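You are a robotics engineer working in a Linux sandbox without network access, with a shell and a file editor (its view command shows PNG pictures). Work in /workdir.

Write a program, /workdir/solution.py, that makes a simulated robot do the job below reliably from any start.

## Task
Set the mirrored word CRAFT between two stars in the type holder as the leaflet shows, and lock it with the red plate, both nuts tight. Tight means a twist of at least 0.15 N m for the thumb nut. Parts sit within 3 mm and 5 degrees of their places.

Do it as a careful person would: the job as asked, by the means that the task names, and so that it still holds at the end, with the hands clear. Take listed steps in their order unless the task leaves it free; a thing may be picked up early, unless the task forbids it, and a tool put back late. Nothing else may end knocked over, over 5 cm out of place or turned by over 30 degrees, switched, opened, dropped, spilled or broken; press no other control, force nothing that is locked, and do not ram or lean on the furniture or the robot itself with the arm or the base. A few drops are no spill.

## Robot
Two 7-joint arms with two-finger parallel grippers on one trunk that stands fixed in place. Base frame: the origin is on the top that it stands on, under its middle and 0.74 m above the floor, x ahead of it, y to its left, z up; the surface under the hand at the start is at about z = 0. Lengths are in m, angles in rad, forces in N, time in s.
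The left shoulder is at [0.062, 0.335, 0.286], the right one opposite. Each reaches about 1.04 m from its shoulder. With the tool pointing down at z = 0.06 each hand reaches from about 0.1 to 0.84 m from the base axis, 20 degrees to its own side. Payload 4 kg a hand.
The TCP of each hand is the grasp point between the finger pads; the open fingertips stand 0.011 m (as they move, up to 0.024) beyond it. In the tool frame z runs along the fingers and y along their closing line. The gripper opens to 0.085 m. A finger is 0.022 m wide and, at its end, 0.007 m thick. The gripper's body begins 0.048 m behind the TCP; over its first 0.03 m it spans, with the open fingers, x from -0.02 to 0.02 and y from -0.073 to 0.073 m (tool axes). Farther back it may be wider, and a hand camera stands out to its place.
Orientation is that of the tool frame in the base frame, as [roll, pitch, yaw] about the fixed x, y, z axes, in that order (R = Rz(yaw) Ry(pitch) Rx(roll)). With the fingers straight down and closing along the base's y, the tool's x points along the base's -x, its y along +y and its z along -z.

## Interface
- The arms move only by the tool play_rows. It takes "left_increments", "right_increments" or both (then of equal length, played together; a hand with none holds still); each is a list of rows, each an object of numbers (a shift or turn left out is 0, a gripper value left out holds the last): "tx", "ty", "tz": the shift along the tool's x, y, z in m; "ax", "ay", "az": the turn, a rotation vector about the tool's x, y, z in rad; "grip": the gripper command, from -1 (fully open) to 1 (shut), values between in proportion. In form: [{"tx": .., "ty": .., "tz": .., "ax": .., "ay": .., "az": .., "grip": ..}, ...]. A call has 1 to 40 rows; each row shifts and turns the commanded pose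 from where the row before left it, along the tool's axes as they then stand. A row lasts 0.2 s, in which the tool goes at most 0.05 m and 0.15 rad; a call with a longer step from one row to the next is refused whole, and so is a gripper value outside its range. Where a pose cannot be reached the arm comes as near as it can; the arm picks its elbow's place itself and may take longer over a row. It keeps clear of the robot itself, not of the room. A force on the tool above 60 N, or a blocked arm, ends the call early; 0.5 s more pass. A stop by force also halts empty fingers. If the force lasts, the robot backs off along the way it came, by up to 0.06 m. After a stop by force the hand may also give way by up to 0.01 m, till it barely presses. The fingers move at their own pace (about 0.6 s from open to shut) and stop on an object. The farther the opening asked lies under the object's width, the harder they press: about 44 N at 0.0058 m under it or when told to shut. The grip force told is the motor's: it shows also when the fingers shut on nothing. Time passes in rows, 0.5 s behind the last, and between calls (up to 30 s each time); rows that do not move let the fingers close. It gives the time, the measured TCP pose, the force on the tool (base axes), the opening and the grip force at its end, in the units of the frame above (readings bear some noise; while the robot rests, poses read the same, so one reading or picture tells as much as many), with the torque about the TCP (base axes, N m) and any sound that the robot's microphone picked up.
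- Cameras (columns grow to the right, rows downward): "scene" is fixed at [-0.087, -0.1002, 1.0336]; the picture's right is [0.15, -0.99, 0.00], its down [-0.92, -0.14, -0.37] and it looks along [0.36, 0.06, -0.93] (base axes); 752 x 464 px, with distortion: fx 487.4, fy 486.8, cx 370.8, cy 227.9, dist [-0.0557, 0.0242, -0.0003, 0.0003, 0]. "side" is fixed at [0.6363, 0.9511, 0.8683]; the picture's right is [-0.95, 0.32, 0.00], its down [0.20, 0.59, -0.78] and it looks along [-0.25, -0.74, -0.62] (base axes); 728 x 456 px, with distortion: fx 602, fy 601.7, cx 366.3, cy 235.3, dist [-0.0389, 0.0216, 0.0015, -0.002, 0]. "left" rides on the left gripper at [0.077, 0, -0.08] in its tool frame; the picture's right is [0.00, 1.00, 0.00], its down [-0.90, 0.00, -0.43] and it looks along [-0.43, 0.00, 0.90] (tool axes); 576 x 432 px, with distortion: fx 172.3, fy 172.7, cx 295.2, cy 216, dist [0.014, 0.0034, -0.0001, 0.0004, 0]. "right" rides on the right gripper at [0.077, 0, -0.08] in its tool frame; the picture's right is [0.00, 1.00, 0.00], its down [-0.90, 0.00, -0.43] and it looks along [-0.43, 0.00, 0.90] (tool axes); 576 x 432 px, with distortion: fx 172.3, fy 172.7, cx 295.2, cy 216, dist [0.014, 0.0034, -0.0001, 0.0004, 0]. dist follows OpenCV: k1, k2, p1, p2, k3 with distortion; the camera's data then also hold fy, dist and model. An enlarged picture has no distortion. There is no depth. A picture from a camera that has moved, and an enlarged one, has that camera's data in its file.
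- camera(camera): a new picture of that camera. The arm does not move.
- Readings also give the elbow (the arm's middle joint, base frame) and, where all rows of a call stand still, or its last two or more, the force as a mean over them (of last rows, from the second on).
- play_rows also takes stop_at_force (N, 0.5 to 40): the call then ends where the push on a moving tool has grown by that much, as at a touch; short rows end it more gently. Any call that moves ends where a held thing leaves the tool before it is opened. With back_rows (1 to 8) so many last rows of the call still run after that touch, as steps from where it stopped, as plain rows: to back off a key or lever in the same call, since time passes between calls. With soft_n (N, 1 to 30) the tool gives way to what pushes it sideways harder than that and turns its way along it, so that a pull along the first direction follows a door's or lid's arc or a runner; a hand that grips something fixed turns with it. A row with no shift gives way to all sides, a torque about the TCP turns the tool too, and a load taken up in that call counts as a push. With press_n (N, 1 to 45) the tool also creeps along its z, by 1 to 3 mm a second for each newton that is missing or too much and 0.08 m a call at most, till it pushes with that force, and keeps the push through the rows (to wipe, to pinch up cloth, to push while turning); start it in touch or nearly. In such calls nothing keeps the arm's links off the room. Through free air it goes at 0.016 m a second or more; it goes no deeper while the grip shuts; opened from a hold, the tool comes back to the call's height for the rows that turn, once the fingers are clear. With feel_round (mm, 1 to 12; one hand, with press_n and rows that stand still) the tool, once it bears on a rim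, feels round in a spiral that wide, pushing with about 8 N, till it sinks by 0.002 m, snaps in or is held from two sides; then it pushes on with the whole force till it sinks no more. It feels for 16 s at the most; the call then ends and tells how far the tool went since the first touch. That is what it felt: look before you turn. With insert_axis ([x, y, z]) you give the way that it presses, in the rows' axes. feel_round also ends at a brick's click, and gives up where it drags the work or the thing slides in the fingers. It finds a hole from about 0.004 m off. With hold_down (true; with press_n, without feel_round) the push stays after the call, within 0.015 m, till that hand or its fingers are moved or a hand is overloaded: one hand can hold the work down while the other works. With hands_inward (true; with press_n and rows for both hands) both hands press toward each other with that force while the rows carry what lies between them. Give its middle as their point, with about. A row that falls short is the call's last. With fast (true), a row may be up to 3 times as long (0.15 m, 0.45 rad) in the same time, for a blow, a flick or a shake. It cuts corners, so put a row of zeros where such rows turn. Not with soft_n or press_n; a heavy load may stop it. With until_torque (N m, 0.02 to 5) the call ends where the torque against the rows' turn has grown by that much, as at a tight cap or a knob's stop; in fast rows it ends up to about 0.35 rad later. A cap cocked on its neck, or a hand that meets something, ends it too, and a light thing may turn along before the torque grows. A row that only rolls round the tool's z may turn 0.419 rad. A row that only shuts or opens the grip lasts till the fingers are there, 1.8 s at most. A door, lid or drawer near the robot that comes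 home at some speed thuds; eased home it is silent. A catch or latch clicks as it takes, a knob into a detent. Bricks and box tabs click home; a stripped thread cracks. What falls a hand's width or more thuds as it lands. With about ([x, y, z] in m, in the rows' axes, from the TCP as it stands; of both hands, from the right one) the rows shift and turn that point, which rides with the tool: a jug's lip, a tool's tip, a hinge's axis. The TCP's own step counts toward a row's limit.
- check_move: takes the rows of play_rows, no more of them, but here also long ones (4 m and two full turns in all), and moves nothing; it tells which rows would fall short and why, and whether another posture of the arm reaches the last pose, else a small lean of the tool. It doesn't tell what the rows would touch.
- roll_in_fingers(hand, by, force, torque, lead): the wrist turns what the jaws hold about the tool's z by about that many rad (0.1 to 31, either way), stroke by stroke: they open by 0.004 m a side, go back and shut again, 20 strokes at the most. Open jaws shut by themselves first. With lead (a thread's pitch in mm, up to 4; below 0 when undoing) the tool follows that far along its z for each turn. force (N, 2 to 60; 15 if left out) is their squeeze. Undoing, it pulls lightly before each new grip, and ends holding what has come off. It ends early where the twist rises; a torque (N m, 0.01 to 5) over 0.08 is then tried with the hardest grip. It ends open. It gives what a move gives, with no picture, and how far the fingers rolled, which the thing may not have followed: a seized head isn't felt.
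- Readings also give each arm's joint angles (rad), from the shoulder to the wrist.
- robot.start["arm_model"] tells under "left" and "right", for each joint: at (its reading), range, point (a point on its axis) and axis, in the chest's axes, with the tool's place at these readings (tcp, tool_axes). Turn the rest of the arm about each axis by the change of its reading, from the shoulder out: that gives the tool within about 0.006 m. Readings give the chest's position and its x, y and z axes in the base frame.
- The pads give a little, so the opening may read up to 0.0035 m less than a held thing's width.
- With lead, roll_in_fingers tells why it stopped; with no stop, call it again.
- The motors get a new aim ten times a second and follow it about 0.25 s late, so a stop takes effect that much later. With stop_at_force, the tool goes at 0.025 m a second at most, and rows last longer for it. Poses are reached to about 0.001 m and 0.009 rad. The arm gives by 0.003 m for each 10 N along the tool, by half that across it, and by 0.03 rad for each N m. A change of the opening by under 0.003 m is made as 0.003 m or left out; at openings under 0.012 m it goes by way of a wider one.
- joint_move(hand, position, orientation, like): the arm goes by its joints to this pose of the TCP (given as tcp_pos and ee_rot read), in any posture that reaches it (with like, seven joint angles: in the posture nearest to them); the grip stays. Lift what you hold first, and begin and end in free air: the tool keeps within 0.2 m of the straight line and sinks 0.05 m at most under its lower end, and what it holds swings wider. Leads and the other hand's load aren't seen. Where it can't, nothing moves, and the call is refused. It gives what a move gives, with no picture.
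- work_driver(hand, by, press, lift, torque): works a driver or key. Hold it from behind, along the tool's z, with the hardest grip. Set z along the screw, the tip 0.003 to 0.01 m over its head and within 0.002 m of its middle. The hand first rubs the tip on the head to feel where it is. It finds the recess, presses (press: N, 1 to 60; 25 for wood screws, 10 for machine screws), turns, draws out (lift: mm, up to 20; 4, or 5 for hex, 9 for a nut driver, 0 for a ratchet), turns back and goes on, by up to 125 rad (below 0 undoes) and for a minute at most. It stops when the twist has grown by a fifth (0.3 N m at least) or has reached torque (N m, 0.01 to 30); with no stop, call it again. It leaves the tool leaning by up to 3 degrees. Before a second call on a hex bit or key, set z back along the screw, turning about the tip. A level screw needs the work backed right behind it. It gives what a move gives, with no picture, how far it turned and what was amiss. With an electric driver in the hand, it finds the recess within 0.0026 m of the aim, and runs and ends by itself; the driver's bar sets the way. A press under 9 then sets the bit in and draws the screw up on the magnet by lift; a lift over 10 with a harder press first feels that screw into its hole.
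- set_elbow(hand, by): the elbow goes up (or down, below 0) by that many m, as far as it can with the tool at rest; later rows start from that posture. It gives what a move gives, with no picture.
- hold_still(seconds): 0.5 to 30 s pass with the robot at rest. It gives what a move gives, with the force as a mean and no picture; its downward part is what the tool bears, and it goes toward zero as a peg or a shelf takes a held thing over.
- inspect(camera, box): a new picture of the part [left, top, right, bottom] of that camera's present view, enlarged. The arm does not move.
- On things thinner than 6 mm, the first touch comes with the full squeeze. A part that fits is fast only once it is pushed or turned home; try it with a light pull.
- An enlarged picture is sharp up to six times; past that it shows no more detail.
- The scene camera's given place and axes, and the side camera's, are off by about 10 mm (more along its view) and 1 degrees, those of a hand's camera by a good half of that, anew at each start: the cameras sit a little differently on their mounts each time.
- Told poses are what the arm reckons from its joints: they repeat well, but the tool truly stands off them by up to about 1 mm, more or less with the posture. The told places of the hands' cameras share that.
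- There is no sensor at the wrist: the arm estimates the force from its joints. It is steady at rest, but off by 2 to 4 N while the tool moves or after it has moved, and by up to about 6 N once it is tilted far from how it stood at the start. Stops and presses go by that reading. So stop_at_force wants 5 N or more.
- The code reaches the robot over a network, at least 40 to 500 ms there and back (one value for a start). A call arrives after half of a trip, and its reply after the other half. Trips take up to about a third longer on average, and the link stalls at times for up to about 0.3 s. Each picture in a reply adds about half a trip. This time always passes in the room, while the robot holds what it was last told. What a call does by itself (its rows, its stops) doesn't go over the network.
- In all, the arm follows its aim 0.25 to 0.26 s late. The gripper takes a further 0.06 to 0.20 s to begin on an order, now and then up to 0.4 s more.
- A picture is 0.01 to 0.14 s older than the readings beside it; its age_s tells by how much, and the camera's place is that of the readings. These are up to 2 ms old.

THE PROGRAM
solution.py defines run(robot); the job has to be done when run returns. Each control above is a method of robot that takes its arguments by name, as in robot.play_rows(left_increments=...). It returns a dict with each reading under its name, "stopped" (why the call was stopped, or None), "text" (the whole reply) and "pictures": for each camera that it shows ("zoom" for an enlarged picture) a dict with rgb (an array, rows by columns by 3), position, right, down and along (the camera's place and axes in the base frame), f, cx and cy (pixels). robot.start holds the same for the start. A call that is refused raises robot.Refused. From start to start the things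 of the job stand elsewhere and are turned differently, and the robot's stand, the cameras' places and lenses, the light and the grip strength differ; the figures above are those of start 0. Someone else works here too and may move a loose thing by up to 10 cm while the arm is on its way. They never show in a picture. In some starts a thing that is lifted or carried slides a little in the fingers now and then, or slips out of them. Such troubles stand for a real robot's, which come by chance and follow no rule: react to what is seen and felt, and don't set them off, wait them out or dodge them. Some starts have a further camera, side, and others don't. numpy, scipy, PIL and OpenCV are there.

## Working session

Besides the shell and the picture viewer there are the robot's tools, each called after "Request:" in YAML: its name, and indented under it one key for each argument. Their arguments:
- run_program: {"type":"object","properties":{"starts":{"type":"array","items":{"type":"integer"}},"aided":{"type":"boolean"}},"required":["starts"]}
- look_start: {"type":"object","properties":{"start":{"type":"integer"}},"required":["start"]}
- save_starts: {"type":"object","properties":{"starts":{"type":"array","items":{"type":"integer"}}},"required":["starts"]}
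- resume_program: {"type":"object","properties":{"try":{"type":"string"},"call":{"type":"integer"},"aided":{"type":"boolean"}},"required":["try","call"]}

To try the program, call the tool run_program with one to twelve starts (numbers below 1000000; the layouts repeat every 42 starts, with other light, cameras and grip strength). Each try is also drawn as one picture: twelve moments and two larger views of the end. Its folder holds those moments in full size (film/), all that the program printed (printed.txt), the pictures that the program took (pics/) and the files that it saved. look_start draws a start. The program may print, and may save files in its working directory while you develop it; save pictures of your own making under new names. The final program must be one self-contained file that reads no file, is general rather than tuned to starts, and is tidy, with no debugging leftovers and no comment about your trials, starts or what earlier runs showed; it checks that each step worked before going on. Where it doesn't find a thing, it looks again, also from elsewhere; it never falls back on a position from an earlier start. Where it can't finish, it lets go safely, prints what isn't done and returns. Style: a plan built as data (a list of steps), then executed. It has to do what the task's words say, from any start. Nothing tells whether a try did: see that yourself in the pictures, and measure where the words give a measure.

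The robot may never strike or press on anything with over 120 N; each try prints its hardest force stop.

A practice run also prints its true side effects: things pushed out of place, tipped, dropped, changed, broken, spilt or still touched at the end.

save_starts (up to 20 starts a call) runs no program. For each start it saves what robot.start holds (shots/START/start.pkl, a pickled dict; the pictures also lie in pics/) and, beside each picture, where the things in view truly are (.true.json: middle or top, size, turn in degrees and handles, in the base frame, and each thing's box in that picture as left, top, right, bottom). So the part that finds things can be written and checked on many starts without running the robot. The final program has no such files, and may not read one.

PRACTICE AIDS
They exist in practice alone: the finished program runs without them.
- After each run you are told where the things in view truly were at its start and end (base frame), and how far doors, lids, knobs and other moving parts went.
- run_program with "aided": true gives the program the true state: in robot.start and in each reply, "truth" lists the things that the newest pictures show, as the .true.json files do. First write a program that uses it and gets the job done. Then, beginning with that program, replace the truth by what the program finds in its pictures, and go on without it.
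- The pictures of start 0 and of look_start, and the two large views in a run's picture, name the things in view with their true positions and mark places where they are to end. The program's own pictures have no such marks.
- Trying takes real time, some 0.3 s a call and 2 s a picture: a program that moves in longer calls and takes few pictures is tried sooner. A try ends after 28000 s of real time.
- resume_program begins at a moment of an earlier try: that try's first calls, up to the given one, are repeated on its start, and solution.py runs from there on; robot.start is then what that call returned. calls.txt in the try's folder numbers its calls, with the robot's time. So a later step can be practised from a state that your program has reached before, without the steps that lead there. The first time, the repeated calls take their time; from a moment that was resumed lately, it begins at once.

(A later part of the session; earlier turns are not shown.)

Request:
run_program:
  starts: [3028,3048,3050,3051,3053,3054,3058,3060,3062,3063,3064,3065]

```text
start 3028: the program ran to its end; ended at 1052 s after 663 calls; force stops 0; side effects: none; picture: runs/052_start3028/film.png
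truly, at the start (base frame, m): type holder middle [0.279, -0.052, 0.019], turned -86.0 degrees; star type block middle [0.364, 0.076, 0.014], turned -166.0 degrees; letter t type block middle [0.441, 0.284, 0.014], turned 115.0 degrees; letter f type block middle [0.361, -0.023, 0.014], turned -5.0 degrees; letter a type block middle [0.064, 0.133, 0.014], turned 75.0 degrees; letter r type block middle [0.12, 0.018, 0.014], turned -175.0 degrees; letter c type block middle [0.12, 0.255, 0.014], turned 88.0 degrees; star type block middle [0.206, 0.187, 0.014], turned 76.0 degrees; keeper plate middle [0.409, -0.184, 0.015], turned -106.0 degrees; thumb nut middle [0.092, -0.104, 0.006], turned -96.0 degrees; thumb nut middle [0.194, -0.119, 0.006], turned -117.0 degrees; leaflet middle [0.616, -0.023, 0.133], turned -81.0 degrees; plate rest middle [0.409, -0.184, 0.006], turned -106.0 degrees; letter l type block middle [0.34, 0.27, 0.014], turned -87.0 degrees; letter k type block middle [0.27, 0.21, 0.014], turned -93.0 degrees
truly, at the end (base frame, m): type holder middle [0.279, -0.052, 0.019], turned -86.0 degrees; star type block middle [0.271, 0.065, 0.026], turned -86.0 degrees; letter t type block middle [0.272, 0.048, 0.026], turned -86.0 degrees; letter f type block middle [0.273, 0.031, 0.026], turned -86.0 degrees; letter a type block middle [0.274, 0.011, 0.026], turned -86.0 degrees; letter r type block middle [0.276, -0.009, 0.026], turned -86.0 degrees; letter c type block middle [0.277, -0.029, 0.026], turned -86.0 degrees; star type block middle [0.278, -0.047, 0.026], turned -86.0 degrees; keeper plate middle [0.275, 0.008, 0.023], turned -86.0 degrees; thumb nut middle [0.282, -0.093, 0.032], turned -77.0 degrees; thumb nut middle [0.268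, 0.11, 0.032], turned -157.0 degrees; letter l type block middle [0.34, 0.27, 0.014], turned -87.0 degrees; letter k type block middle [0.27, 0.21, 0.014], turned -93.0 degrees; eraser middle [0.67, -0.5, 0.006], turned -104.0 degrees; washi tape middle [0.685, -0.65, 0.008], turned -79.0 degrees
Done: find the leaflet
Done: find the parts
Done: set block 1, *
Done: set block 2, T
Done: set block 3, F
Done: set block 4, A
Done: set block 5, R
Done: set block 6, C
Done: set block 7, *
Done: lay the plate on
Done: put a nut on the stud at the free end
Done: tighten the nut at the free end
Done: put a nut on the stud at the handle
Done: tighten the nut at the handle
Done: take the hands away
real time 1018, sim 1052, calls 663, pictures 122

start 3048: the program ran to its end; ended at 823 s after 609 calls; force stops 0; side effects: none; picture: runs/052_start3048/film.png
truly, at the start (base frame, m): type holder middle [0.273, -0.055, 0.019], turned -86.0 degrees; star type block middle [0.32, 0.189, 0.014], turned -115.0 degrees; letter t type block middle [0.36, 0.036, 0.014], turned -168.0 degrees; letter f type block middle [0.393, 0.251, 0.014], turned 51.0 degrees; letter a type block middle [0.207, 0.268, 0.014], turned -71.0 degrees; letter r type block middle [0.482, 0.426, 0.014], turned -43.0 degrees; letter c type block middle [0.176, 0.04, 0.014], turned -13.0 degrees; star type block middle [0.149, 0.137, 0.014], turned 156.0 degrees; keeper plate middle [0.39, -0.204, 0.015], turned -88.0 degrees; thumb nut middle [0.134, -0.088, 0.006], turned -82.0 degrees; thumb nut middle [0.189, -0.188, 0.006], turned 158.0 degrees; leaflet middle [0.585, 0.142, 0.133], turned -98.0 degrees; plate rest middle [0.39, -0.204, 0.006], turned -88.0 degrees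; letter k type block middle [0.27, 0.26, 0.014], turned -93.0 degrees; letter l type block middle [0.34, 0.32, 0.014], turned -87.0 degrees; eraser middle [0.67, -0.45, 0.006], turned -104.0 degrees
truly, at the end (base frame, m): type holder middle [0.273, -0.055, 0.019], turned -86.0 degrees; star type block middle [0.273, -0.049, 0.026], turned -86.0 degrees; letter t type block middle [0.266, 0.046, 0.026], turned -86.0 degrees; letter f type block middle [0.267, 0.029, 0.026], turned -86.0 degrees; letter a type block middle [0.269, 0.009, 0.026], turned -86.0 degrees; letter r type block middle [0.27, -0.012, 0.026], turned -86.0 degrees; letter c type block middle [0.272, -0.031, 0.026], turned -86.0 degrees; star type block middle [0.265, 0.063, 0.026], turned -86.0 degrees; keeper plate middle [0.269, 0.006, 0.023], turned -86.0 degrees; thumb nut middle [0.276, -0.096, 0.032], turned -62.0 degrees; thumb nut middle [0.262, 0.108, 0.032], turned 56.0 degrees; letter l type block middle [0.34, 0.32, 0.014], turned -87.0 degrees; letter k type block middle [0.27, 0.26, 0.014], turned -93.0 degrees; washi tape middle [0.685, -0.6, 0.008], turned -79.0 degrees
Done: find the leaflet
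Done: find the parts
Done: set block 1, *
Done: set block 2, T
Done: set block 3, F
Done: set block 4, A
Done: set block 5, R
Done: set block 6, C
Done: set block 7, *
Done: lay the plate on
Done: put a nut on the stud at the free end
Done: tighten the nut at the free end
Done: put a nut on the stud at the handle
Done: tighten the nut at the handle
Done: take the hands away
real time 840, sim 823, calls 609, pictures 117

start 3050: the program ran to its end; ended at 921 s after 707 calls; force stops 0; side effects: none; picture: runs/052_start3050/film.png
truly, at the start (base frame, m): type holder middle [0.498, -0.027, 0.019], turned 174.0 degrees; star type block middle [0.383, 0.143, 0.014], turned 100.0 degrees; letter t type block middle [0.754, 0.097, 0.014], turned -117.0 degrees; letter f type block middle [0.749, 0.201, 0.014], turned -156.0 degrees; letter a type block middle [0.563, 0.089, 0.014], turned 175.0 degrees; letter r type block middle [0.717, -0.103, 0.014], turned -52.0 degrees; letter c type block middle [0.65, 0.207, 0.014], turned -79.0 degrees; star type block middle [0.681, 0.151, 0.014], turned -123.0 degrees; keeper plate middle [0.29, -0.128, 0.015], turned 180.0 degrees; thumb nut middle [0.476, 0.166, 0.006], turned 14.0 degrees; thumb nut middle [0.209, 0.006, 0.006], turned 23.0 degrees; plate rest middle [0.29, -0.128, 0.006], turned 180.0 degrees; leaflet middle [0.608, -0.362, 0.133], turned -172.0 degrees
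truly, at the end (base frame, m): type holder middle [0.498, -0.027, 0.019], turned 174.0 degrees; star type block middle [0.615, -0.04, 0.026], turned 174.0 degrees; letter t type block middle [0.598, -0.038, 0.026], turned 174.0 degrees; letter f type block middle [0.581, -0.036, 0.026], turned 174.0 degrees; letter a type block middle [0.562, -0.034, 0.026], turned 174.0 degrees; letter r type block middle [0.541, -0.032, 0.026], turned 174.0 degrees; letter c type block middle [0.521, -0.029, 0.026], turned 174.0 degrees; star type block middle [0.503, -0.028, 0.026], turned 174.0 degrees; keeper plate middle [0.559, -0.034, 0.023], turned -6.0 degrees; thumb nut middle [0.66, -0.045, 0.032], turned -63.0 degrees; thumb nut middle [0.457, -0.023, 0.032], turned -173.0 degrees; leaflet middle [0.608, -0.362, 0.133], turned -172.0 degrees; plate rest middle [0.29, -0.128, 0.006], turned 180.0 degrees
Done: find the leaflet
Done: find the parts
Done: set block 1, *
Done: set block 2, T
Done: set block 3, F
Done: set block 4, A
Done: set block 5, R
Done: set block 6, C
Done: set block 7, *
Setback in 'lay the plate on': the plate slipped out of the fingers
Done: find the parts
Done: stand up what has fallen
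Done: lay the plate on
Done: put a nut on the stud at the free end
Done: tighten the nut at the free end
Done: put a nut on the stud at the handle
Done: tighten the nut at the handle
Done: take the hands away
real time 971, sim 921, calls 707, pictures 133

start 3051: the program ran to its end; ended at 1885 s after 1175 calls; force stops 0; side effects: none; picture: runs/052_start3051/film.png
truly, at the start (base frame, m): type holder middle [0.328, -0.043, 0.019], turned -92.0 degrees; star type block middle [0.206, 0.226, 0.014], turned -109.0 degrees; letter t type block middle [0.586, 0.255, 0.014], turned 60.0 degrees; letter f type block middle [0.215, -0.07, 0.014], turned 173.0 degrees; letter a type block middle [0.255, 0.213, 0.014], turned 96.0 degrees; letter r type block middle [0.259, -0.098, 0.014], turned -60.0 degrees; letter c type block middle [0.398, -0.045, 0.014], turned 37.0 degrees; star type block middle [0.103, 0.224, 0.014], turned 155.0 degrees; keeper plate middle [0.429, -0.216, 0.015], turned -90.0 degrees; thumb nut middle [0.209, -0.126, 0.006], turned -154.0 degrees; thumb nut middle [0.279, -0.281, 0.006], turned -85.0 degrees; letter l type block middle [0.39, 0.27, 0.014], turned -87.0 degrees; letter k type block middle [0.32, 0.21, 0.014], turned -93.0 degrees; plate rest middle [0.429, -0.216, 0.006], turned -90.0 degrees; leaflet middle [0.621, -0.003, 0.133], turned -82.0 degrees
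truly, at the end (base frame, m): type holder middle [0.328, -0.042, 0.019], turned -92.0 degrees; star type block middle [0.332, 0.076, 0.026], turned -92.0 degrees; letter t type block middle [0.331, 0.059, 0.026], turned -92.0 degrees; letter f type block middle [0.33, 0.041, 0.026], turned -92.0 degrees; letter a type block middle [0.33, 0.022, 0.026], turned -92.0 degrees; letter r type block middle [0.33, 0.001, 0.026], turned -92.0 degrees; letter c type block middle [0.329, -0.019, 0.026], turned -92.0 degrees; star type block middle [0.329, -0.037, 0.026], turned -91.0 degrees; keeper plate middle [0.33, 0.019, 0.023], turned 88.0 degrees; thumb nut middle [0.333, 0.121, 0.032], turned 40.0 degrees; thumb nut middle [0.327, -0.083, 0.032], turned -152.0 degrees; letter l type block middle [0.39, 0.27, 0.014], turned -87.0 degrees; letter k type block middle [0.32, 0.21, 0.014], turned -93.0 degrees
Done: find the leaflet
Done: find the parts
Done: set block 1, *
Setback in 'set block 2, T': the T slipped out of the fingers
Done: find the parts
Done: stand up what has fallen
Done: find the parts
Setback in 'set block 2, T': block T does not sit in its place
Done: find the parts
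Done: stand up what has fallen
Done: set block 2, T
Done: set block 3, F
Done: set block 4, A
Setback in 'set block 5, R': the R slipped out of the fingers
Done: find the parts
Done: set block 5, R
Done: set block 6, C
Done: set block 7, *
Done: lay the plate on
Setback in 'put a nut on the stud at the free end': the nut slipped out of the fingers
Done: find the parts
Done: put a nut on the stud at the free end
Done: tighten the nut at the free end
Setback in 'put a nut on the stud at the handle': the nut slipped out of the fingers
Done: find the parts
Setback in 'put a nut on the stud at the handle': the nut slipped out of the fingers
Done: find the parts
Done: stand up what has fallen
Setback in 'put a nut on the stud at the handle': the nut is upside down
Done: find the parts
Done: stand up what has fallen
Done: find the parts
Done: stand up what has fallen
Done: find the parts
Done: put a nut on the stud at the handle
Done: tighten the nut at the handle
Done: take the hands away
real time 1673, sim 1885, calls 1175, pictures 228

start 3053: the program ran to its end; ended at 795 s after 601 calls; force stops 0; side effects: none; picture: runs/052_start3053/film.png
truly, at the start (base frame, m): type holder middle [0.325, -0.113, 0.019], turned -92.0 degrees; star type block middle [0.182, -0.138, 0.014], turned -113.0 degrees; letter t type block middle [0.441, 0.318, 0.014], turned 178.0 degrees; letter f type block middle [0.253, 0.305, 0.014], turned -120.0 degrees; letter a type block middle [0.5, -0.087, 0.014], turned 154.0 degrees; letter r type block middle [0.179, 0.076, 0.014], turned 153.0 degrees; letter c type block middle [0.305, 0.117, 0.014], turned -108.0 degrees; star type block middle [0.527, 0.076, 0.014], turned -9.0 degrees; keeper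 plate middle [0.469, -0.236, 0.015], turned -120.0 degrees; thumb nut middle [0.237, -0.101, 0.006], turned 103.0 degrees; thumb nut middle [0.164, -0.288, 0.006], turned -69.0 degrees; plate rest middle [0.469, -0.236, 0.006], turned -120.0 degrees; letter l type block middle [0.39, 0.22, 0.014], turned -87.0 degrees; letter k type block middle [0.32, 0.16, 0.014], turned -93.0 degrees; leaflet middle [0.683, -0.092, 0.133], turned -87.0 degrees
truly, at the end (base frame, m): type holder middle [0.325, -0.113, 0.019], turned -92.0 degrees; star type block middle [0.326, -0.107, 0.026], turned -92.0 degrees; letter t type block middle [0.329, -0.012, 0.026], turned -92.0 degrees; letter f type block middle [0.329, -0.029, 0.026], turned -92.0 degrees; letter a type block middle [0.328, -0.049, 0.026], turned -92.0 degrees; letter r type block middle [0.327, -0.07, 0.026], turned -92.0 degrees; letter c type block middle [0.326, -0.089, 0.026], turned -92.0 degrees; star type block middle [0.33, 0.005, 0.026], turned -92.0 degrees; keeper plate middle [0.328, -0.051, 0.023], turned 88.0 degrees; thumb nut middle [0.331, 0.05, 0.032], turned -1.0 degrees; thumb nut middle [0.324, -0.153, 0.032], turned -147.0 degrees; letter l type block middle [0.39, 0.22, 0.014], turned -87.0 degrees
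Done: find the leaflet
Done: find the parts
Done: set block 1, *
Done: set block 2, T
Done: set block 3, F
Done: set block 4, A
Done: set block 5, R
Done: set block 6, C
Done: set block 7, *
Done: lay the plate on
Done: put a nut on the stud at the free end
Done: tighten the nut at the free end
Setback in 'put a nut on the stud at the handle': the left arm does not see the nut where it was
Done: find the parts
Done: put a nut on the stud at the handle
Done: tighten the nut at the handle
Done: take the hands away
real time 821, sim 795, calls 601, pictures 125

start 3054: the program ran to its end; ended at 1032 s after 684 calls; force stops 0; side effects: none; picture: runs/052_start3054/film.png
truly, at the start (base frame, m): type holder middle [0.277, -0.039, 0.019], turned -91.0 degrees; star type block middle [0.262, 0.195, 0.014], turned -138.0 degrees; letter t type block middle [0.329, 0.181, 0.014], turned 147.0 degrees; letter f type block middle [0.348, 0.064, 0.014], turned -141.0 degrees; letter a type block middle [0.207, 0.361, 0.014], turned -106.0 degrees; letter r type block middle [0.229, 0.429, 0.014], turned -90.0 degrees; letter c type block middle [0.089, 0.085, 0.014], turned 7.0 degrees; star type block middle [0.172, 0.413, 0.014], turned 102.0 degrees; keeper plate middle [0.395, -0.162, 0.015], turned -98.0 degrees; thumb nut middle [0.143, -0.105, 0.006], turned -97.0 degrees; thumb nut middle [0.109, -0.211, 0.006], turned 85.0 degrees; letter l type block middle [0.34, 0.32, 0.014], turned -87.0 degrees; letter k type block middle [0.27, 0.26, 0.014], turned -93.0 degrees; plate rest middle [0.395, -0.162, 0.006], turned -98.0 degrees; leaflet middle [0.579, 0.091, 0.133], turned -97.0 degrees
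truly, at the end (base frame, m): type holder middle [0.277, -0.038, 0.019], turned -91.0 degrees; star type block middle [0.279, 0.08, 0.026], turned -91.0 degrees; letter t type block middle [0.279, 0.063, 0.026], turned -91.0 degrees; letter f type block middle [0.279, 0.046, 0.026], turned -91.0 degrees; letter a type block middle [0.278, 0.026, 0.026], turned -91.0 degrees; letter r type block middle [0.278, 0.005, 0.026], turned -91.0 degrees; letter c type block middle [0.277, -0.014, 0.026], turned -91.0 degrees; star type block middle [0.277, -0.033, 0.026], turned -91.0 degrees; keeper plate middle [0.278, 0.023, 0.023], turned -91.0 degrees; thumb nut middle [0.28, 0.125, 0.032], turned 141.0 degrees; thumb nut middle [0.276, -0.079, 0.032], turned -12.0 degrees; letter l type block middle [0.34, 0.32, 0.014], turned -87.0 degrees; letter k type block middle [0.27, 0.26, 0.014], turned -93.0 degrees; washi tape middle [0.685, -0.6, 0.008], turned -79.0 degrees
Done: find the leaflet
Done: find the parts
Done: set block 1, *
Done: set block 2, T
Done: set block 3, F
Done: set block 4, A
Done: set block 5, R
Done: set block 6, C
Done: set block 7, *
Done: lay the plate on
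Done: put a nut on the stud at the free end
Done: tighten the nut at the free end
Done: put a nut on the stud at the handle
Done: tighten the nut at the handle
Done: take the hands away
real time 1044, sim 1032, calls 684, pictures 123

start 3058: the program ran to its end; ended at 1067 s after 696 calls; force stops 0; side effects: none; picture: runs/052_start3058/film.png
truly, at the start (base frame, m): type holder middle [0.291, -0.021, 0.019], turned -93.0 degrees; star type block middle [0.189, 0.076, 0.014], turned 81.0 degrees; letter t type block middle [0.016, 0.163, 0.014], turned -149.0 degrees; letter f type block middle [0.096, 0.181, 0.014], turned -81.0 degrees; letter a type block middle [0.18, -0.045, 0.014], turned 105.0 degrees; letter r type block middle [0.438, 0.314, 0.014], turned -37.0 degrees; letter c type block middle [0.185, 0.505, 0.014], turned -19.0 degrees; star type block middle [0.235, 0.447, 0.014], turned 71.0 degrees; keeper plate middle [0.38, -0.123, 0.015], turned -88.0 degrees; thumb nut middle [0.128, -0.052, 0.006], turned 67.0 degrees; thumb nut middle [0.115, -0.209, 0.006], turned 36.0 degrees; leaflet middle [0.554, -0.002, 0.133], turned -94.0 degrees; plate rest middle [0.38, -0.123, 0.006], turned -88.0 degrees; letter l type block middle [0.34, 0.32, 0.014], turned -87.0 degrees; letter k type block middle [0.27, 0.26, 0.014], turned -93.0 degrees
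truly, at the end (base frame, m): type holder middle [0.291, -0.019, 0.019], turned -93.0 degrees; star type block middle [0.297, 0.099, 0.026], turned -93.0 degrees; letter t type block middle [0.296, 0.082, 0.026], turned -93.0 degrees; letter f type block middle [0.295, 0.064, 0.026], turned -93.0 degrees; letter a type block middle [0.294, 0.045, 0.026], turned -93.0 degrees; letter r type block middle [0.293, 0.024, 0.026], turned -93.0 degrees; letter c type block middle [0.293, 0.004, 0.026], turned -93.0 degrees; star type block middle [0.292, -0.014, 0.026], turned -93.0 degrees; keeper plate middle [0.295, 0.043, 0.023], turned -93.0 degrees; thumb nut middle [0.289, -0.06, 0.032], turned -34.0 degrees; thumb nut middle [0.299, 0.144, 0.032], turned -4.0 degrees; letter l type block middle [0.34, 0.32, 0.014], turned -87.0 degrees; letter k type block middle [0.27, 0.26, 0.014], turned -93.0 degrees; washi tape middle [0.685, -0.6, 0.008], turned -79.0 degrees
Done: find the leaflet
Done: find the parts
Done: set block 1, *
Setback in 'set block 2, T': the left arm finds no free way
Done: find the parts
Done: set block 2, T
Done: set block 3, F
Done: set block 4, A
Done: set block 5, R
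Done: set block 6, C
Done: set block 7, *
Done: lay the plate on
Done: put a nut on the stud at the free end
Done: tighten the nut at the free end
Done: put a nut on the stud at the handle
Done: tighten the nut at the handle
Done: take the hands away
real time 1076, sim 1067, calls 696, pictures 131

start 3060: the program ran to its end; ended at 2428 s after 1599 calls; force stops 0; side effects: none; picture: runs/052_start3060/film.png
truly, at the start (base frame, m): type holder middle [0.348, -0.145, 0.019], turned -90.0 degrees; star type block middle [0.172, 0.319, 0.014], turned -134.0 degrees; letter t type block middle [0.466, -0.002, 0.014], turned -140.0 degrees; letter f type block middle [0.293, 0.075, 0.014], turned 130.0 degrees; letter a type block middle [0.235, -0.109, 0.014], turned -109.0 degrees; letter r type block middle [0.184, -0.024, 0.014], turned -146.0 degrees; letter c type block middle [0.286, -0.031, 0.014], turned 75.0 degrees; star type block middle [0.377, 0.164, 0.014], turned -63.0 degrees; keeper plate middle [0.476, -0.259, 0.015], turned -83.0 degrees; thumb nut middle [0.129, -0.083, 0.006], turned -28.0 degrees; thumb nut middle [0.125, -0.275, 0.006], turned 138.0 degrees; leaflet middle [0.649, 0.073, 0.133], turned -85.0 degrees; plate rest middle [0.476, -0.259, 0.006], turned -83.0 degrees; letter l type block middle [0.39, 0.22, 0.014], turned -87.0 degrees; letter k type block middle [0.32, 0.16, 0.014], turned -93.0 degrees; eraser middle [0.72, -0.55, 0.006], turned -104.0 degrees
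truly, at the end (base frame, m): type holder middle [0.348, -0.145, 0.019], turned -89.0 degrees; star type block middle [0.348, -0.14, 0.026], turned -89.0 degrees; letter t type block middle [0.346, -0.044, 0.026], turned -89.0 degrees; letter f type block middle [0.346, -0.062, 0.026], turned -89.0 degrees; letter a type block middle [0.347, -0.081, 0.026], turned -89.0 degrees; letter r type block middle [0.347, -0.102, 0.026], turned -89.0 degrees; letter c type block middle [0.347, -0.122, 0.026], turned -89.0 degrees; star type block middle [0.346, -0.027, 0.026], turned -89.0 degrees; keeper plate middle [0.347, -0.084, 0.023], turned 91.0 degrees; thumb nut middle [0.345, 0.018, 0.032], turned 148.0 degrees; thumb nut middle [0.348, -0.186, 0.032], turned 35.0 degrees; plate rest middle [0.476, -0.26, 0.006], turned -83.0 degrees; letter l type block middle [0.39, 0.22, 0.014], turned -87.0 degrees
Done: find the leaflet
Setback in 'find the parts': not to be seen: R, T
Setback in 'find the parts': the T cannot be found
Done: find the parts
Done: set block 1, *
Done: set block 2, T
Setback in 'set block 3, F': the F slipped out of the fingers
Done: find the parts
Done: set block 3, F
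Setback in 'set block 4, A': the A slipped out of the fingers
Done: find the parts
Done: set block 4, A
Setback in 'set block 5, R': the R slipped out of the fingers
Done: find the parts
Done: set block 5, R
Done: set block 6, C
Done: set block 7, *
Done: lay the plate on
Setback in 'put a nut on the stud at the free end': the nut slipped out of the fingers
Done: find the parts
Setback in 'put a nut on the stud at the free end': the nut does not go onto the stud
Done: find the parts
Setback in 'put a nut on the stud at the free end': the left arm does not see the nut where it was
Done: find the parts
Setback in 'put a nut on the stud at the free end': the nut is upside down
Done: find the parts
Done: stand up what has fallen
Done: find the parts
Setback in 'stand up what has fallen': the nut slipped out of the fingers
Done: find the parts
Done: stand up what has fallen
Done: find the parts
Done: stand up what has fallen
Done: find the parts
Done: put a nut on the stud at the free end
Done: tighten the nut at the free end
Done: put a nut on the stud at the handle
Done: tighten the nut at the handle
Done: take the hands away
real time 2145, sim 2428, calls 1599, pictures 352

start 3062: the program ran to its end; ended at 1243 s after 1002 calls; force stops 0; side effects: none; picture: runs/052_start3062/film.png
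truly, at the start (base frame, m): type holder middle [0.411, -0.032, 0.019], turned 176.0 degrees; star type block middle [0.726, -0.163, 0.014], turned 172.0 degrees; letter t type block middle [0.553, 0.125, 0.014], turned -72.0 degrees; letter f type block middle [0.576, 0.06, 0.014], turned -173.0 degrees; letter a type block middle [0.649, 0.087, 0.014], turned 129.0 degrees; letter r type block middle [0.607, -0.153, 0.014], turned -40.0 degrees; letter c type block middle [0.764, 0.001, 0.014], turned 109.0 degrees; star type block middle [0.519, -0.162, 0.014], turned 64.0 degrees; keeper plate middle [0.286, -0.131, 0.015], turned 178.0 degrees; thumb nut middle [0.477, 0.111, 0.006], turned -154.0 degrees; thumb nut middle [0.252, 0.047, 0.006], turned -165.0 degrees; leaflet middle [0.443, -0.337, 0.133], turned 165.0 degrees; plate rest middle [0.286, -0.131, 0.006], turned 178.0 degrees; letter k type block middle [0.71, -0.02, 0.014], turned 177.0 degrees; letter l type block middle [0.77, -0.09, 0.014], turned -177.0 degrees
truly, at the end (base frame, m): type holder middle [0.41, -0.032, 0.019], turned 176.0 degrees; star type block middle [0.415, -0.033, 0.026], turned 176.0 degrees; letter t type block middle [0.511, -0.039, 0.026], turned 176.0 degrees; letter f type block middle [0.494, -0.038, 0.026], turned 176.0 degrees; letter a type block middle [0.474, -0.037, 0.026], turned 176.0 degrees; letter r type block middle [0.453, -0.035, 0.026], turned 176.0 degrees; letter c type block middle [0.434, -0.034, 0.026], turned 176.0 degrees; star type block middle [0.528, -0.04, 0.026], turned 176.0 degrees; keeper plate middle [0.471, -0.037, 0.023], turned 176.0 degrees; thumb nut middle [0.573, -0.043, 0.032], turned 52.0 degrees; thumb nut middle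 [0.369, -0.03, 0.032], turned 120.0 degrees; leaflet middle [0.443, -0.337, 0.133], turned 165.0 degrees; plate rest middle [0.286, -0.131, 0.006], turned 178.0 degrees
Done: find the leaflet
Setback in 'find the parts': block T is no longer where it was
Done: find the parts
Done: set block 1, *
Done: set block 2, T
Done: set block 3, F
Setback in 'set block 4, A': the A slipped out of the fingers
Done: find the parts
Done: stand up what has fallen
Setback in 'set block 4, A': block T has left its place in the holder
Done: find the parts
Setback in 'stand up what has fallen': the A slipped out of the fingers
Done: find the parts
Done: stand up what has fallen
Done: stand up what has fallen
Done: stand up what has fallen
Done: find the parts
Done: set block 2, T
Done: set block 3, F
Done: set block 4, A
Done: set block 5, R
Done: set block 6, C
Done: set block 7, *
Done: lay the plate on
Done: put a nut on the stud at the free end
Done: tighten the nut at the free end
Done: put a nut on the stud at the handle
Done: tighten the nut at the handle
Done: take the hands away
real time 1272, sim 1243, calls 1002, pictures 189

start 3063: the program ran to its end; ended at 905 s after 607 calls; force stops 0; side effects: none; picture: runs/052_start3063/film.png
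truly, at the start (base frame, m): type holder middle [0.342, -0.187, 0.019], turned -94.0 degrees; star type block middle [0.221, -0.075, 0.014], turned -126.0 degrees; letter t type block middle [0.443, 0.099, 0.014], turned 30.0 degrees; letter f type block middle [0.271, 0.091, 0.014], turned 95.0 degrees; letter a type block middle [0.421, 0.243, 0.014], turned -175.0 degrees; letter r type block middle [0.392, 0.041, 0.014], turned 93.0 degrees; letter c type block middle [0.448, -0.048, 0.014], turned 160.0 degrees; star type block middle [0.203, -0.015, 0.014], turned 93.0 degrees; keeper plate middle [0.468, -0.243, 0.015], turned -97.0 degrees; thumb nut middle [0.236, -0.278, 0.006], turned 8.0 degrees; thumb nut middle [0.272, -0.428, 0.006], turned -110.0 degrees; letter k type block middle [0.32, 0.11, 0.014], turned -93.0 degrees; letter l type block middle [0.39, 0.17, 0.014], turned -87.0 degrees; plate rest middle [0.468, -0.243, 0.006], turned -97.0 degrees; leaflet middle [0.685, -0.04, 0.133], turned -91.0 degrees
truly, at the end (base frame, m): type holder middle [0.343, -0.187, 0.019], turned -94.0 degrees; star type block middle [0.351, -0.07, 0.026], turned -94.0 degrees; letter t type block middle [0.35, -0.087, 0.026], turned -94.0 degrees; letter f type block middle [0.349, -0.104, 0.026], turned -94.0 degrees; letter a type block middle [0.347, -0.124, 0.026], turned -94.0 degrees; letter r type block middle [0.346, -0.145, 0.026], turned -94.0 degrees; letter c type block middle [0.344, -0.164, 0.026], turned -94.0 degrees; star type block middle [0.343, -0.183, 0.026], turned -94.0 degrees; keeper plate middle [0.347, -0.127, 0.023], turned 86.0 degrees; thumb nut middle [0.355, -0.025, 0.032], turned -102.0 degrees; thumb nut middle [0.34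, -0.228, 0.032], turned 144.0 degrees
Done: find the leaflet
Done: find the parts
Done: set block 1, *
Done: set block 2, T
Done: set block 3, F
Done: set block 4, A
Done: set block 5, R
Done: set block 6, C
Done: set block 7, *
Done: lay the plate on
Done: put a nut on the stud at the free end
Done: tighten the nut at the free end
Done: put a nut on the stud at the handle
Done: tighten the nut at the handle
Done: take the hands away
real time 936, sim 905, calls 607, pictures 120

start 3064: the program ran to its end; ended at 840 s after 568 calls; force stops 0; side effects: none; picture: runs/052_start3064/film.png
truly, at the start (base frame, m): type holder middle [0.362, -0.085, 0.019], turned 4.0 degrees; star type block middle [0.4, 0.41, 0.014], turned 99.0 degrees; letter t type block middle [0.451, 0.233, 0.014], turned -80.0 degrees; letter f type block middle [0.414, 0.026, 0.014], turned -64.0 degrees; letter a type block middle [0.244, 0.318, 0.014], turned 104.0 degrees; letter r type block middle [0.179, 0.067, 0.014], turned -83.0 degrees; letter c type block middle [0.488, 0.166, 0.014], turned -52.0 degrees; star type block middle [0.337, 0.05, 0.014], turned 7.0 degrees; keeper plate middle [0.35, -0.333, 0.015], turned -59.0 degrees; thumb nut middle [0.185, -0.161, 0.006], turned 57.0 degrees; thumb nut middle [0.127, -0.221, 0.006], turned -108.0 degrees; letter l type block middle [0.39, 0.22, 0.014], turned -87.0 degrees; letter k type block middle [0.32, 0.16, 0.014], turned -93.0 degrees; plate rest middle [0.35, -0.333, 0.006], turned -59.0 degrees; leaflet middle [0.674, 0.037, 0.133], turned -93.0 degrees
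truly, at the end (base frame, m): type holder middle [0.363, -0.084, 0.019], turned 4.0 degrees; star type block middle [0.359, -0.085, 0.026], turned 4.0 degrees; letter t type block middle [0.262, -0.091, 0.026], turned 4.0 degrees; letter f type block middle [0.279, -0.091, 0.026], turned 4.0 degrees; letter a type block middle [0.299, -0.089, 0.026], turned 4.0 degrees; letter r type block middle [0.32, -0.087, 0.026], turned 4.0 degrees; letter c type block middle [0.339, -0.086, 0.026], turned 4.0 degrees; star type block middle [0.245, -0.093, 0.026], turned 4.0 degrees; keeper plate middle [0.302, -0.089, 0.023], turned 4.0 degrees; thumb nut middle [0.2, -0.096, 0.032], turned 53.0 degrees; thumb nut middle [0.403, -0.081, 0.032], turned -114.0 degrees; plate rest middle [0.35, -0.333, 0.006], turned -59.0 degrees; letter l type block middle [0.39, 0.22, 0.014], turned -87.0 degrees
Done: find the leaflet
Done: find the parts
Done: set block 1, *
Done: set block 2, T
Done: set block 3, F
Done: set block 4, A
Done: set block 5, R
Done: set block 6, C
Done: set block 7, *
Done: lay the plate on
Done: put a nut on the stud at the free end
Done: tighten the nut at the free end
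Done: put a nut on the stud at the handle
Done: tighten the nut at the handle
Done: take the hands away
real time 874, sim 840, calls 568, pictures 118

start 3065: the program ran to its end; ended at 1013 s after 616 calls; force stops 0; side effects: none; picture: runs/052_start3065/film.png
truly, at the start (base frame, m): type holder middle [0.322, 0.03, 0.019], turned 81.0 degrees; star type block middle [0.461, 0.19, 0.014], turned -84.0 degrees; letter t type block middle [0.341, 0.365, 0.014], turned 22.0 degrees; letter f type block middle [0.136, 0.113, 0.014], turned 162.0 degrees; letter a type block middle [0.479, 0.469, 0.014], turned -151.0 degrees; letter r type block middle [0.167, 0.269, 0.014], turned 134.0 degrees; letter c type block middle [0.224, 0.065, 0.014], turned 92.0 degrees; star type block middle [0.448, 0.035, 0.014], turned 136.0 degrees; keeper plate middle [0.457, -0.12, 0.015], turned -90.0 degrees; thumb nut middle [0.175, -0.03, 0.006], turned -97.0 degrees; thumb nut middle [0.143, -0.186, 0.006], turned 169.0 degrees; plate rest middle [0.457, -0.12, 0.006], turned -90.0 degrees; letter l type block middle [0.39, 0.32, 0.014], turned -87.0 degrees; leaflet middle [0.654, 0.159, 0.133], turned -102.0 degrees; letter k type block middle [0.32, 0.26, 0.014], turned -93.0 degrees
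truly, at the end (base frame, m): type holder middle [0.322, 0.03, 0.019], turned 81.0 degrees; star type block middle [0.321, 0.026, 0.026], turned 81.0 degrees; letter t type block middle [0.306, -0.07, 0.026], turned 81.0 degrees; letter f type block middle [0.309, -0.052, 0.026], turned 81.0 degrees; letter a type block middle [0.312, -0.033, 0.026], turned 80.0 degrees; letter r type block middle [0.315, -0.012, 0.026], turned 80.0 degrees; letter c type block middle [0.318, 0.007, 0.026], turned 81.0 degrees; star type block middle [0.303, -0.086, 0.026], turned 81.0 degrees; keeper plate middle [0.312, -0.03, 0.023], turned 81.0 degrees; thumb nut middle [0.329, 0.071, 0.032], turned 5.0 degrees; thumb nut middle [0.296, -0.131, 0.032], turned 2.0 degrees; letter l type block middle [0.39, 0.32, 0.014], turned -87.0 degrees; letter k type block middle [0.32, 0.26, 0.014], turned -93.0 degrees
Done: find the leaflet
Done: find the parts
Done: set block 1, *
Done: set block 2, T
Done: set block 3, F
Done: set block 4, A
Done: set block 5, R
Done: set block 6, C
Done: set block 7, *
Done: lay the plate on
Done: put a nut on the stud at the free end
Done: tighten the nut at the free end
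Done: put a nut on the stud at the handle
Done: tighten the nut at the handle
Done: take the hands away
real time 1000, sim 1013, calls 616, pictures 123
```

```bash
cd /workdir; mkdir -p dev/bak/052; cp dev/p?_*.py dev/bak/052/; cat dev/p0_models.py dev/p1_vision.py dev/p2_arm.py dev/p3_cell.py dev/p4_job.py > dev/bak/052/solution.py
grep -B6 "feel_nut 27" runs/05[02]*/dbg.txt | cut -c1-220; echo; grep -h toward_handle runs/052*/dbg.txt | cut -c16-90 | tr '\n' ';'; echo;  n=$(grep -n "STEP 4" runs/052_start3060/dbg.txt | head -1 | cut -d: -f1); head -$n runs/052_start3060/dbg.txt | grep -E ">>|recognise|supports|SIL|patches" | cut -c1-150 | head -70
```

```text
runs/050_start3028/dbg.txt-[533 120 808.4] grip 33.0 -> 32.9 
runs/050_start3028/dbg.txt-[534 120 809.5] straight None (282.1 -94.1 75.2|-38.9) err [-0.14 0.51 -0.40|-0.5 -1.0 0.2] F [0.4, 0.8, 0.3] 
runs/050_start3028/dbg.txt-[535 120 810.7] grip 12.0 -> 11.9 
runs/050_start3028/dbg.txt-[536 120 813.3] STOP stopped in row 9 (left hand): the force on the tool changed by as much as was asked; the commanded pose now lies on the row's line, as far along as the tool got
runs/050_start3028/dbg.txt-[536 120 813.3] straight stopped in row 9 (left hand): the force on the tool changed by as much as was asked; the commanded pose now lies on the row's line, as far along as the tool got (282.2 
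runs/050_start3028/dbg.txt-[537 120 814.7] straight None (282.5 -94.2 103.8|-38.9) err [-0.39 -0.33 -0.20|0.0 1.0 0.0] F [-0.3, 2.0, -0.5] 
runs/050_start3028/dbg.txt:[537 120 814.7] feel_nut 27.60 (5.8s)
--
runs/052_start3028/dbg.txt-[656 122 1038.4] grip 33.0 -> 33.3 
runs/052_start3028/dbg.txt-[657 122 1039.6] straight None (282.7 -94.6 75.2|-38.8) err [0.07 -0.11 -0.40|0.8 0.5 -0.7] F [1.5, 0.8, -0.6] 
runs/052_start3028/dbg.txt-[658 122 1040.9] grip 12.0 -> 11.9 
runs/052_start3028/dbg.txt-[659 122 1043.6] STOP stopped in row 9 (left hand): the force on the tool changed by as much as was asked; the commanded pose now lies on the row's line, as far along as the tool got
runs/052_start3028/dbg.txt-[659 122 1043.6] straight stopped in row 9 (left hand): the force on the tool changed by as much as was asked; the commanded pose now lies on the row's line, as far along as the tool got (282.8
runs/052_start3028/dbg.txt-[660 122 1045.0] straight None (282.6 -94.8 103.7|-38.8) err [0.44 -0.10 -0.40|-1.0 2.0 2.0] F [1.7, 0.6, -2.2] 
runs/052_start3028/dbg.txt:[660 122 1045.0] feel_nut 27.50 (5.4s)

 toward_handle (275.9 17.5 0.0|-86.2) [0.85, 0.18] ; toward_handle (267.8 6.6 0.0|-85.9) [0.85, -0.01] ; toward_handle (554.3 -29.4 0.0|173.7) [0.85, 0.04] ; toward_handle (329.5 19.7 0.0|-91.8) [0.83, 0.16] ; toward_handle (327.9 -53.2 0.0|-92.1) [0.81, 0.16] ; toward_handle (277.9 22.9 0.0|-91.0) [0.85, 0.15] ; toward_handle (293.4 39.7 0.0|-92.7) [0.83, 0.03] ; toward_handle (348.5 -73.1 0.0|-89.1) [0.8, 0.06] ; toward_handle (343.0 -82.7 0.0|-89.4) [0.91, 0.0] ; toward_handle (342.9 -88.6 0.0|-89.4) [0.9, 0.0] ; toward_handle (348.6 -83.4 0.0|-89.8) [0.89, -0.01] ; toward_handle (471.3 -37.5 0.0|175.7) [0.83, 0.0] ; toward_handle (348.1 -124.7 0.0|-94.2) [0.75, -0.02] ; toward_handle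 (301.3 -87.7 0.0|3.7) [0.85, 0.01] ; toward_handle (311.5 -31.0 0.0|80.8) [0.82, 0.03] ;
[  8   4   8.7] >> Done: find the leaflet
[ 16   6  25.4]   supports [1.0, 0.68, 0.45]
[ 16   6  25.4] recognise T (455.2 -4.2 0.0|-141.1) (5.0s)
[ 43  15  58.4]   supports [1.0, 0.62, 0.45]
[ 43  15  58.4] recognise T (465.6 0.6 0.0|-140.0) (3.4s)
[ 44  16  58.4]   supports [0.86, 0.36]
[ 44  16  58.4] recognise C (286.9 -27.9 0.0|75.0) (6.1s)
[ 45  17  58.4]   supports [0.87, 0.5, 0.41, 0.31]
[ 45  17  58.4] recognise K (320.3 162.2 0.0|-93.0) (5.4s)
[ 46  18  58.4]   supports [1.0, 0.27]
[ 46  18  58.4] recognise * (376.6 166.0 0.0|-62.9) (5.3s)
[ 47  19  58.4]   supports [0.81, 0.21]
[ 47  19  58.4] recognise * (172.2 320.7 0.0|-134.3) (5.9s)
[ 48  20  58.4]   supports [0.68, 0.32]
[ 48  20  58.4] recognise T (185.4 -16.0 0.0|175.6) (6.2s)
[ 49  21  58.4]   supports [0.57, 0.5]
[ 49  21  58.4] recognise L (390.0 221.9 0.0|-87.5) (7.3s)
[ 50  22  58.4]   supports [1.0, 0.51]
[ 50  22  58.4] recognise F (293.4 77.0 0.0|129.4) (6.7s)
[ 79  29 117.6]   supports [0.89, 0.32]
[ 79  29 117.6] recognise A (229.4 -107.6 0.0|-108.9) (4.1s)
[ 80  30 117.6]   supports [0.83, 0.23]
[ 80  30 117.6] recognise nut (121.7 -81.5 0.0|-0.0) 
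[ 81  31 117.6]   supports [0.71, 0.23]
[ 81  31 117.6] recognise nut (118.6 -275.1 0.0|0.0) 
[137  39 224.6]   supports [0.36]
[137  39 224.6] recognise small thing (666.0 709.8 0.0|-0.0) 
[138  40 224.6]   supports []
[138  40 224.6] recognise small thing (249.0 706.6 0.0|-0.0) 
[139  41 224.6]   supports []
[139  41 224.6] recognise small thing (182.6 933.6 0.0|-0.0) 
[146  43 237.8]   supports [0.23]
[146  43 237.8] recognise small thing (380.1 146.3 0.0|-0.0) 
[147  44 237.8]   supports [0.21]
[147  44 237.8] recognise small thing (326.2 140.0 0.0|-0.0) 
[148  45 237.8]   supports [0.77, 0.27]
[148  45 237.8] recognise T (386.8 213.5 0.0|93.9) 
[148  45 237.8] >> Setback in 'find the parts': not to be seen: R, T
[152  46 248.3] patches R (322.3 157.9 0.0|-0.0) (314.7 177.3 0.0|-0.0) (465.9 -0.1 0.0|-0.0) (193.2 -20.1 0.0|-0.0) 
[180  53 279.5] SIL R 7 views merit 0.85 centre [463.36  -3.18  13.11] tilt 1 up [0.01 0.   1.  ] (1.7s)
[181  54 279.5]   supports [0.62, 0.55]
[181  54 279.5] recognise T (464.0 -2.5 0.0|-140.0) 
[209  61 312.6] SIL R 7 views merit 0.93 centre [318.49 159.7   13.24] tilt 1 up [-0.01  0.    1.  ] (2.0s)
[210  62 312.6]   supports [0.66, 0.38, 0.38, 0.36, 0.26]
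[210  62 312.6] recognise K (318.4 159.5 0.0|-92.8) 
[238  69 346.5] SIL R 7 views merit 0.00 centre [314.72 177.29  14.  ] tilt 0 up [0. 0. 1.] (0.3s)
[239  70 346.5]   supports []
[239  70 346.5] recognise small thing (314.7 177.3 0.0|-0.0) 
[244  71 355.8] patches R (186.6 -29.5 0.0|-0.0) (172.3 -20.3 0.0|-0.0) (376.3 204.6 0.0|-0.0) 
[272  78 391.3] SIL R 7 views merit 0.67 centre [388.62 218.28  13.08] tilt 2 up [-0.03 -0.02  1.  ] (3.4s)
[273  79 391.3]   supports [0.79, 0.59]
[273  79 391.3] recognise L (388.7 220.1 0.0|-86.8) 
[301  86 432.6] SIL R 7 views merit 0.89 centre [183.08 -24.71  13.05] tilt 1 up [-0.01 -0.01  1.  ] (2.7s)
[302  87 432.6]   supports [0.72, 0.53, 0.21]
[302  87 432.6] recognise R (183.3 -25.0 0.0|-146.1) 
[306  88 438.9] patches T  
[310  89 445.8] patches T  
[314  90 454.3] patches T  
[318  91 459.1] patches T  
[325  92 471.4] patches T  
[331  93 482.4] patches T  
[338  94 494.7] patches T  
[345  95 507.7] patches T  
[353  96 521.6] patches T  
[361  97 535.8] patches T  
[369  98 550.5] patches T  
[377  99 565.9] patches T  
[384 100 577.8] patches T  
[390 101 586.7] patches T  
[390 101 586.7] >> Setback in 'find the parts': the T cannot be found
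```

```bash
cd /workdir; f=runs/052_start3060/dbg.txt; n=$(grep -n "does not go onto" $f | head -1 | cut -d: -f1); head -$((n+45)) $f | tail -190 | grep -E ">>|lower_onto|measure_load|recognise|SIL|TAKE|choose|grip|SOUND" | cut -c1-170 | tail -28; echo; f=runs/052_start3051/dbg.txt; n=$(grep -n "does not sit" $f | head -1 | cut -d: -f1); head -$((n+60)) $f | tail -100 | grep -E ">>|lower_onto|measure_|recognise|SIL|TAKE|choose|grip|SOUND|fit" | cut -c1-190 | head -32
```

```text
[941 246 1367.6] recognise nut (134.7 -47.1 0.0|88.7) 
[944 246 1373.4] grip 0.0 -> 24.8 
[952 250 1382.8] measure_load hold [-1.67 -0.19 -30.19|-26.5 38.2 1054.6] w 24.8 
[958 250 1392.9] lower_onto left 6.90 load in holder [-0.04 0.20 6.90|-1.0 1.3 -1.1] F [1.0, 1.9, 1.5] (8.8s)
[966 254 1397.6] measure_load hold [-1.79 -0.50 -29.82|-36.0 55.1 1054.3] w 24.8 
[971 254 1406.7] lower_onto left 7.46 load in holder [0.40 -0.11 7.46|-0.9 -2.2 -1.6] F [1.6, 0.7, 1.3] (7.7s)
[979 258 1411.4] measure_load hold [-1.54 -0.47 -29.85|-35.6 55.0 1054.3] w 24.8 
[984 258 1420.8] lower_onto left 7.64 load in holder [0.19 -0.04 7.64|-2.4 -1.2 3.5] F [0.8, 0.6, 0.1] (7.3s)
[992 262 1425.5] measure_load hold [-1.62 -0.34 -29.85|-35.5 55.0 1054.3] w 24.8 
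[1001 262 1438.8] lower_onto left 7.35 load in holder [0.24 0.10 7.35|1.4 2.1 1.3] F [0.5, 0.2, 1.2] (10.5s)
[1009 266 1443.5] measure_load hold [-1.40 -0.74 -29.86|-35.2 55.3 1054.3] w 24.8 
[1014 266 1452.7] lower_onto left 7.52 load in holder [-0.51 -0.00 7.52|-2.5 -0.2 -3.0] F [1.4, 1.2, 1.8] (7.8s)
[1022 270 1457.3] measure_load hold [-1.36 -0.50 -29.53|-34.9 55.2 1054.3] w 24.5 
[1027 270 1466.9] lower_onto left 7.66 load in holder [0.72 -0.13 7.66|0.9 0.1 1.3] F [1.3, 0.3, 1.5] (8.4s)
[1028 270 1468.3] >> Setback in 'put a nut on the stud at the free end': the nut does not go onto the stud
[1033 270 1477.9] grip 36.5 -> 36.5 
[1039 272 1484.6] recognise small thing (644.2 694.8 0.0|-0.0) 
[1040 273 1484.6] recognise small thing (692.7 357.4 0.0|-0.0) 
[1041 274 1484.6] recognise small thing (523.4 764.9 0.0|-0.0) 
[1041 274 1484.6] >> Done: find the parts
[1041 274 1484.6] choose nut (420.2 89.4 0.0|-74.6) left final True q [ 0.43 -0.59  0.03 -0.71  0.   -0.  ] goal (-102.0 0.0 28.0|-0.0) 
[1042 274 1491.1] grip 36.0 -> 36.5 
[1046 275 1494.5] recognise small thing (420.2 89.4 0.0|-74.6) 
[1046 275 1494.5] >> Setback in 'put a nut on the stud at the free end': the left arm does not see the nut where it was
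[1047 275 1497.0] grip 48.5 -> 48.5 
[1080 283 1529.3] SIL nut 7 views merit 0.79 centre [406.48  25.93   5.62] tilt 2 up [ 0.03 -0.    1.  ] (2.1s)
[1081 284 1529.3] recognise nut (406.1 25.7 0.0|-59.4) 
[1086 286 1536.1] recognise small thing (726.0 356.8 0.0|-0.0) 

[245  62 396.4] grip 0.0 -> 17.9 
[251  62 408.3] grip 29.9 -> 30.1 
[252  62 410.0] choose T (479.9 269.6 0.0|-89.9) left final True q [ 0.42 -0.15  0.04 -1.42  0.   -0.  ] goal (-40.0 0.0 12.0|-0.0) 
[253  62 411.5] grip 34.0 -> 33.9 
[257  63 416.8] recognise T (480.1 269.9 0.0|-90.3) 
[260  63 422.6] grip 0.0 -> 22.1 
[267  66 429.9] fit sup 0.64 n [(15, 15), (39, 40), (33, 35)] (330.1 17.1 -0.7|-91.8) d[0.80 0.76 -0.73|0.3 0.6 -2.5] 
[267  66 429.9] fit sup 1.00 n [(20, 20), (0, 0), (0, 0)] (331.8 76.3 12.0|-92.0) d[-1.99 0.04 0.00|0.0 0.0 -3.8] 
[267  66 429.9] measure_holder True (330.1 17.1 0.0|-91.8) seats *(-59.2 -0.2 12.0|-0.2) (3.4s)
[268  67 429.9] fit sup 0.80 n [(20, 23)] (331.2 63.4 104.2|-91.8) d[-0.04 0.10 -0.02|-0.1 0.9 -0.4] 
[268  67 429.9] measure_load hold [-3.01 0.16 -35.73|1.5 -2.1 -1.1] w 22.1 
[272  67 438.5] lower_onto left 0.17 load in holder [-0.26 0.36 0.18|-2.1 1.9 1.1] F [0.8, 0.4, -0.9] (5.0s)
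[274  67 440.9] grip 34.1 -> 33.9 
[281  70 445.4] fit sup 0.50 n [(21, 27), (36, 36), (32, 35)] (330.2 17.2 -0.9|-91.8) d[-0.08 0.08 -0.87|0.2 -0.4 -0.5] 
[281  70 445.4] fit sup 1.00 n [(20, 20), (0, 0), (0, 0)] (331.9 76.3 12.0|-91.9) d[0.04 -0.02 0.00|0.0 0.0 1.2] 
[281  70 445.4] fit sup 1.00 n [(22, 22), (3, 3), (0, 0)] (331.4 57.6 12.0|-91.8) d[-0.48 -0.01 0.00|0.0 0.0 0.6] 
[281  70 445.4] fit sup 0.94 n [(27, 27), (36, 36), (33, 33)] (330.3 19.7 -0.8|-91.8) d[-2.65 0.08 -0.83|-0.4 -2.1 -0.4] 
[281  70 445.4] fit sup 1.00 n [(20, 20), (0, 0), (0, 0)] (331.9 76.3 12.0|-91.9) d[2.62 -0.01 0.00|0.0 0.0 1.9] 
[281  70 445.4] fit sup 1.00 n [(22, 22), (3, 3), (0, 0)] (331.4 57.6 12.0|-91.7) d[2.07 -0.01 0.00|0.0 0.0 1.7] 
[281  70 445.4] measure_holder True (330.3 19.7 0.0|-91.8) seats *(-56.6 -0.2 12.0|-0.1) T(-37.9 -0.0 12.0|0.1) (3.0s)
[281  70 445.4] >> Setback in 'set block 2, T': block T does not sit in its place
[313  78 488.8] SIL T 7 views merit 0.89 centre [331.3   57.94  25.02] tilt 0 up [-0.  0.  1.] (3.2s)
[317  79 497.0] >> Done: find the parts
[318  79 503.1] grip 34.0 -> 33.9 
[320  79 509.1] TAKE T left w 22 q [ 0.39 -0.8   0.05 -0.79 -0.   -0.  ] cost 2.0 strain 0.2 residual 0
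[323  79 513.7] grip 0.0 -> 22.1 
[330  79 528.9] grip 34.1 -> 33.9 
[331  79 530.5] >> Done: stand up what has fallen
[331  79 530.5] choose T (420.5 59.5 0.0|-0.2) left final True q [ 0.45 -0.64  0.04  0.64  0.   -0.  ] goal (-40.0 0.0 12.0|-0.0) 
[332  79 531.6] grip 34.0 -> 33.9 
[336  80 534.4] recognise T (422.4 59.6 0.0|-0.3) 
[339  80 540.6] grip 0.0 -> 22.1 
```

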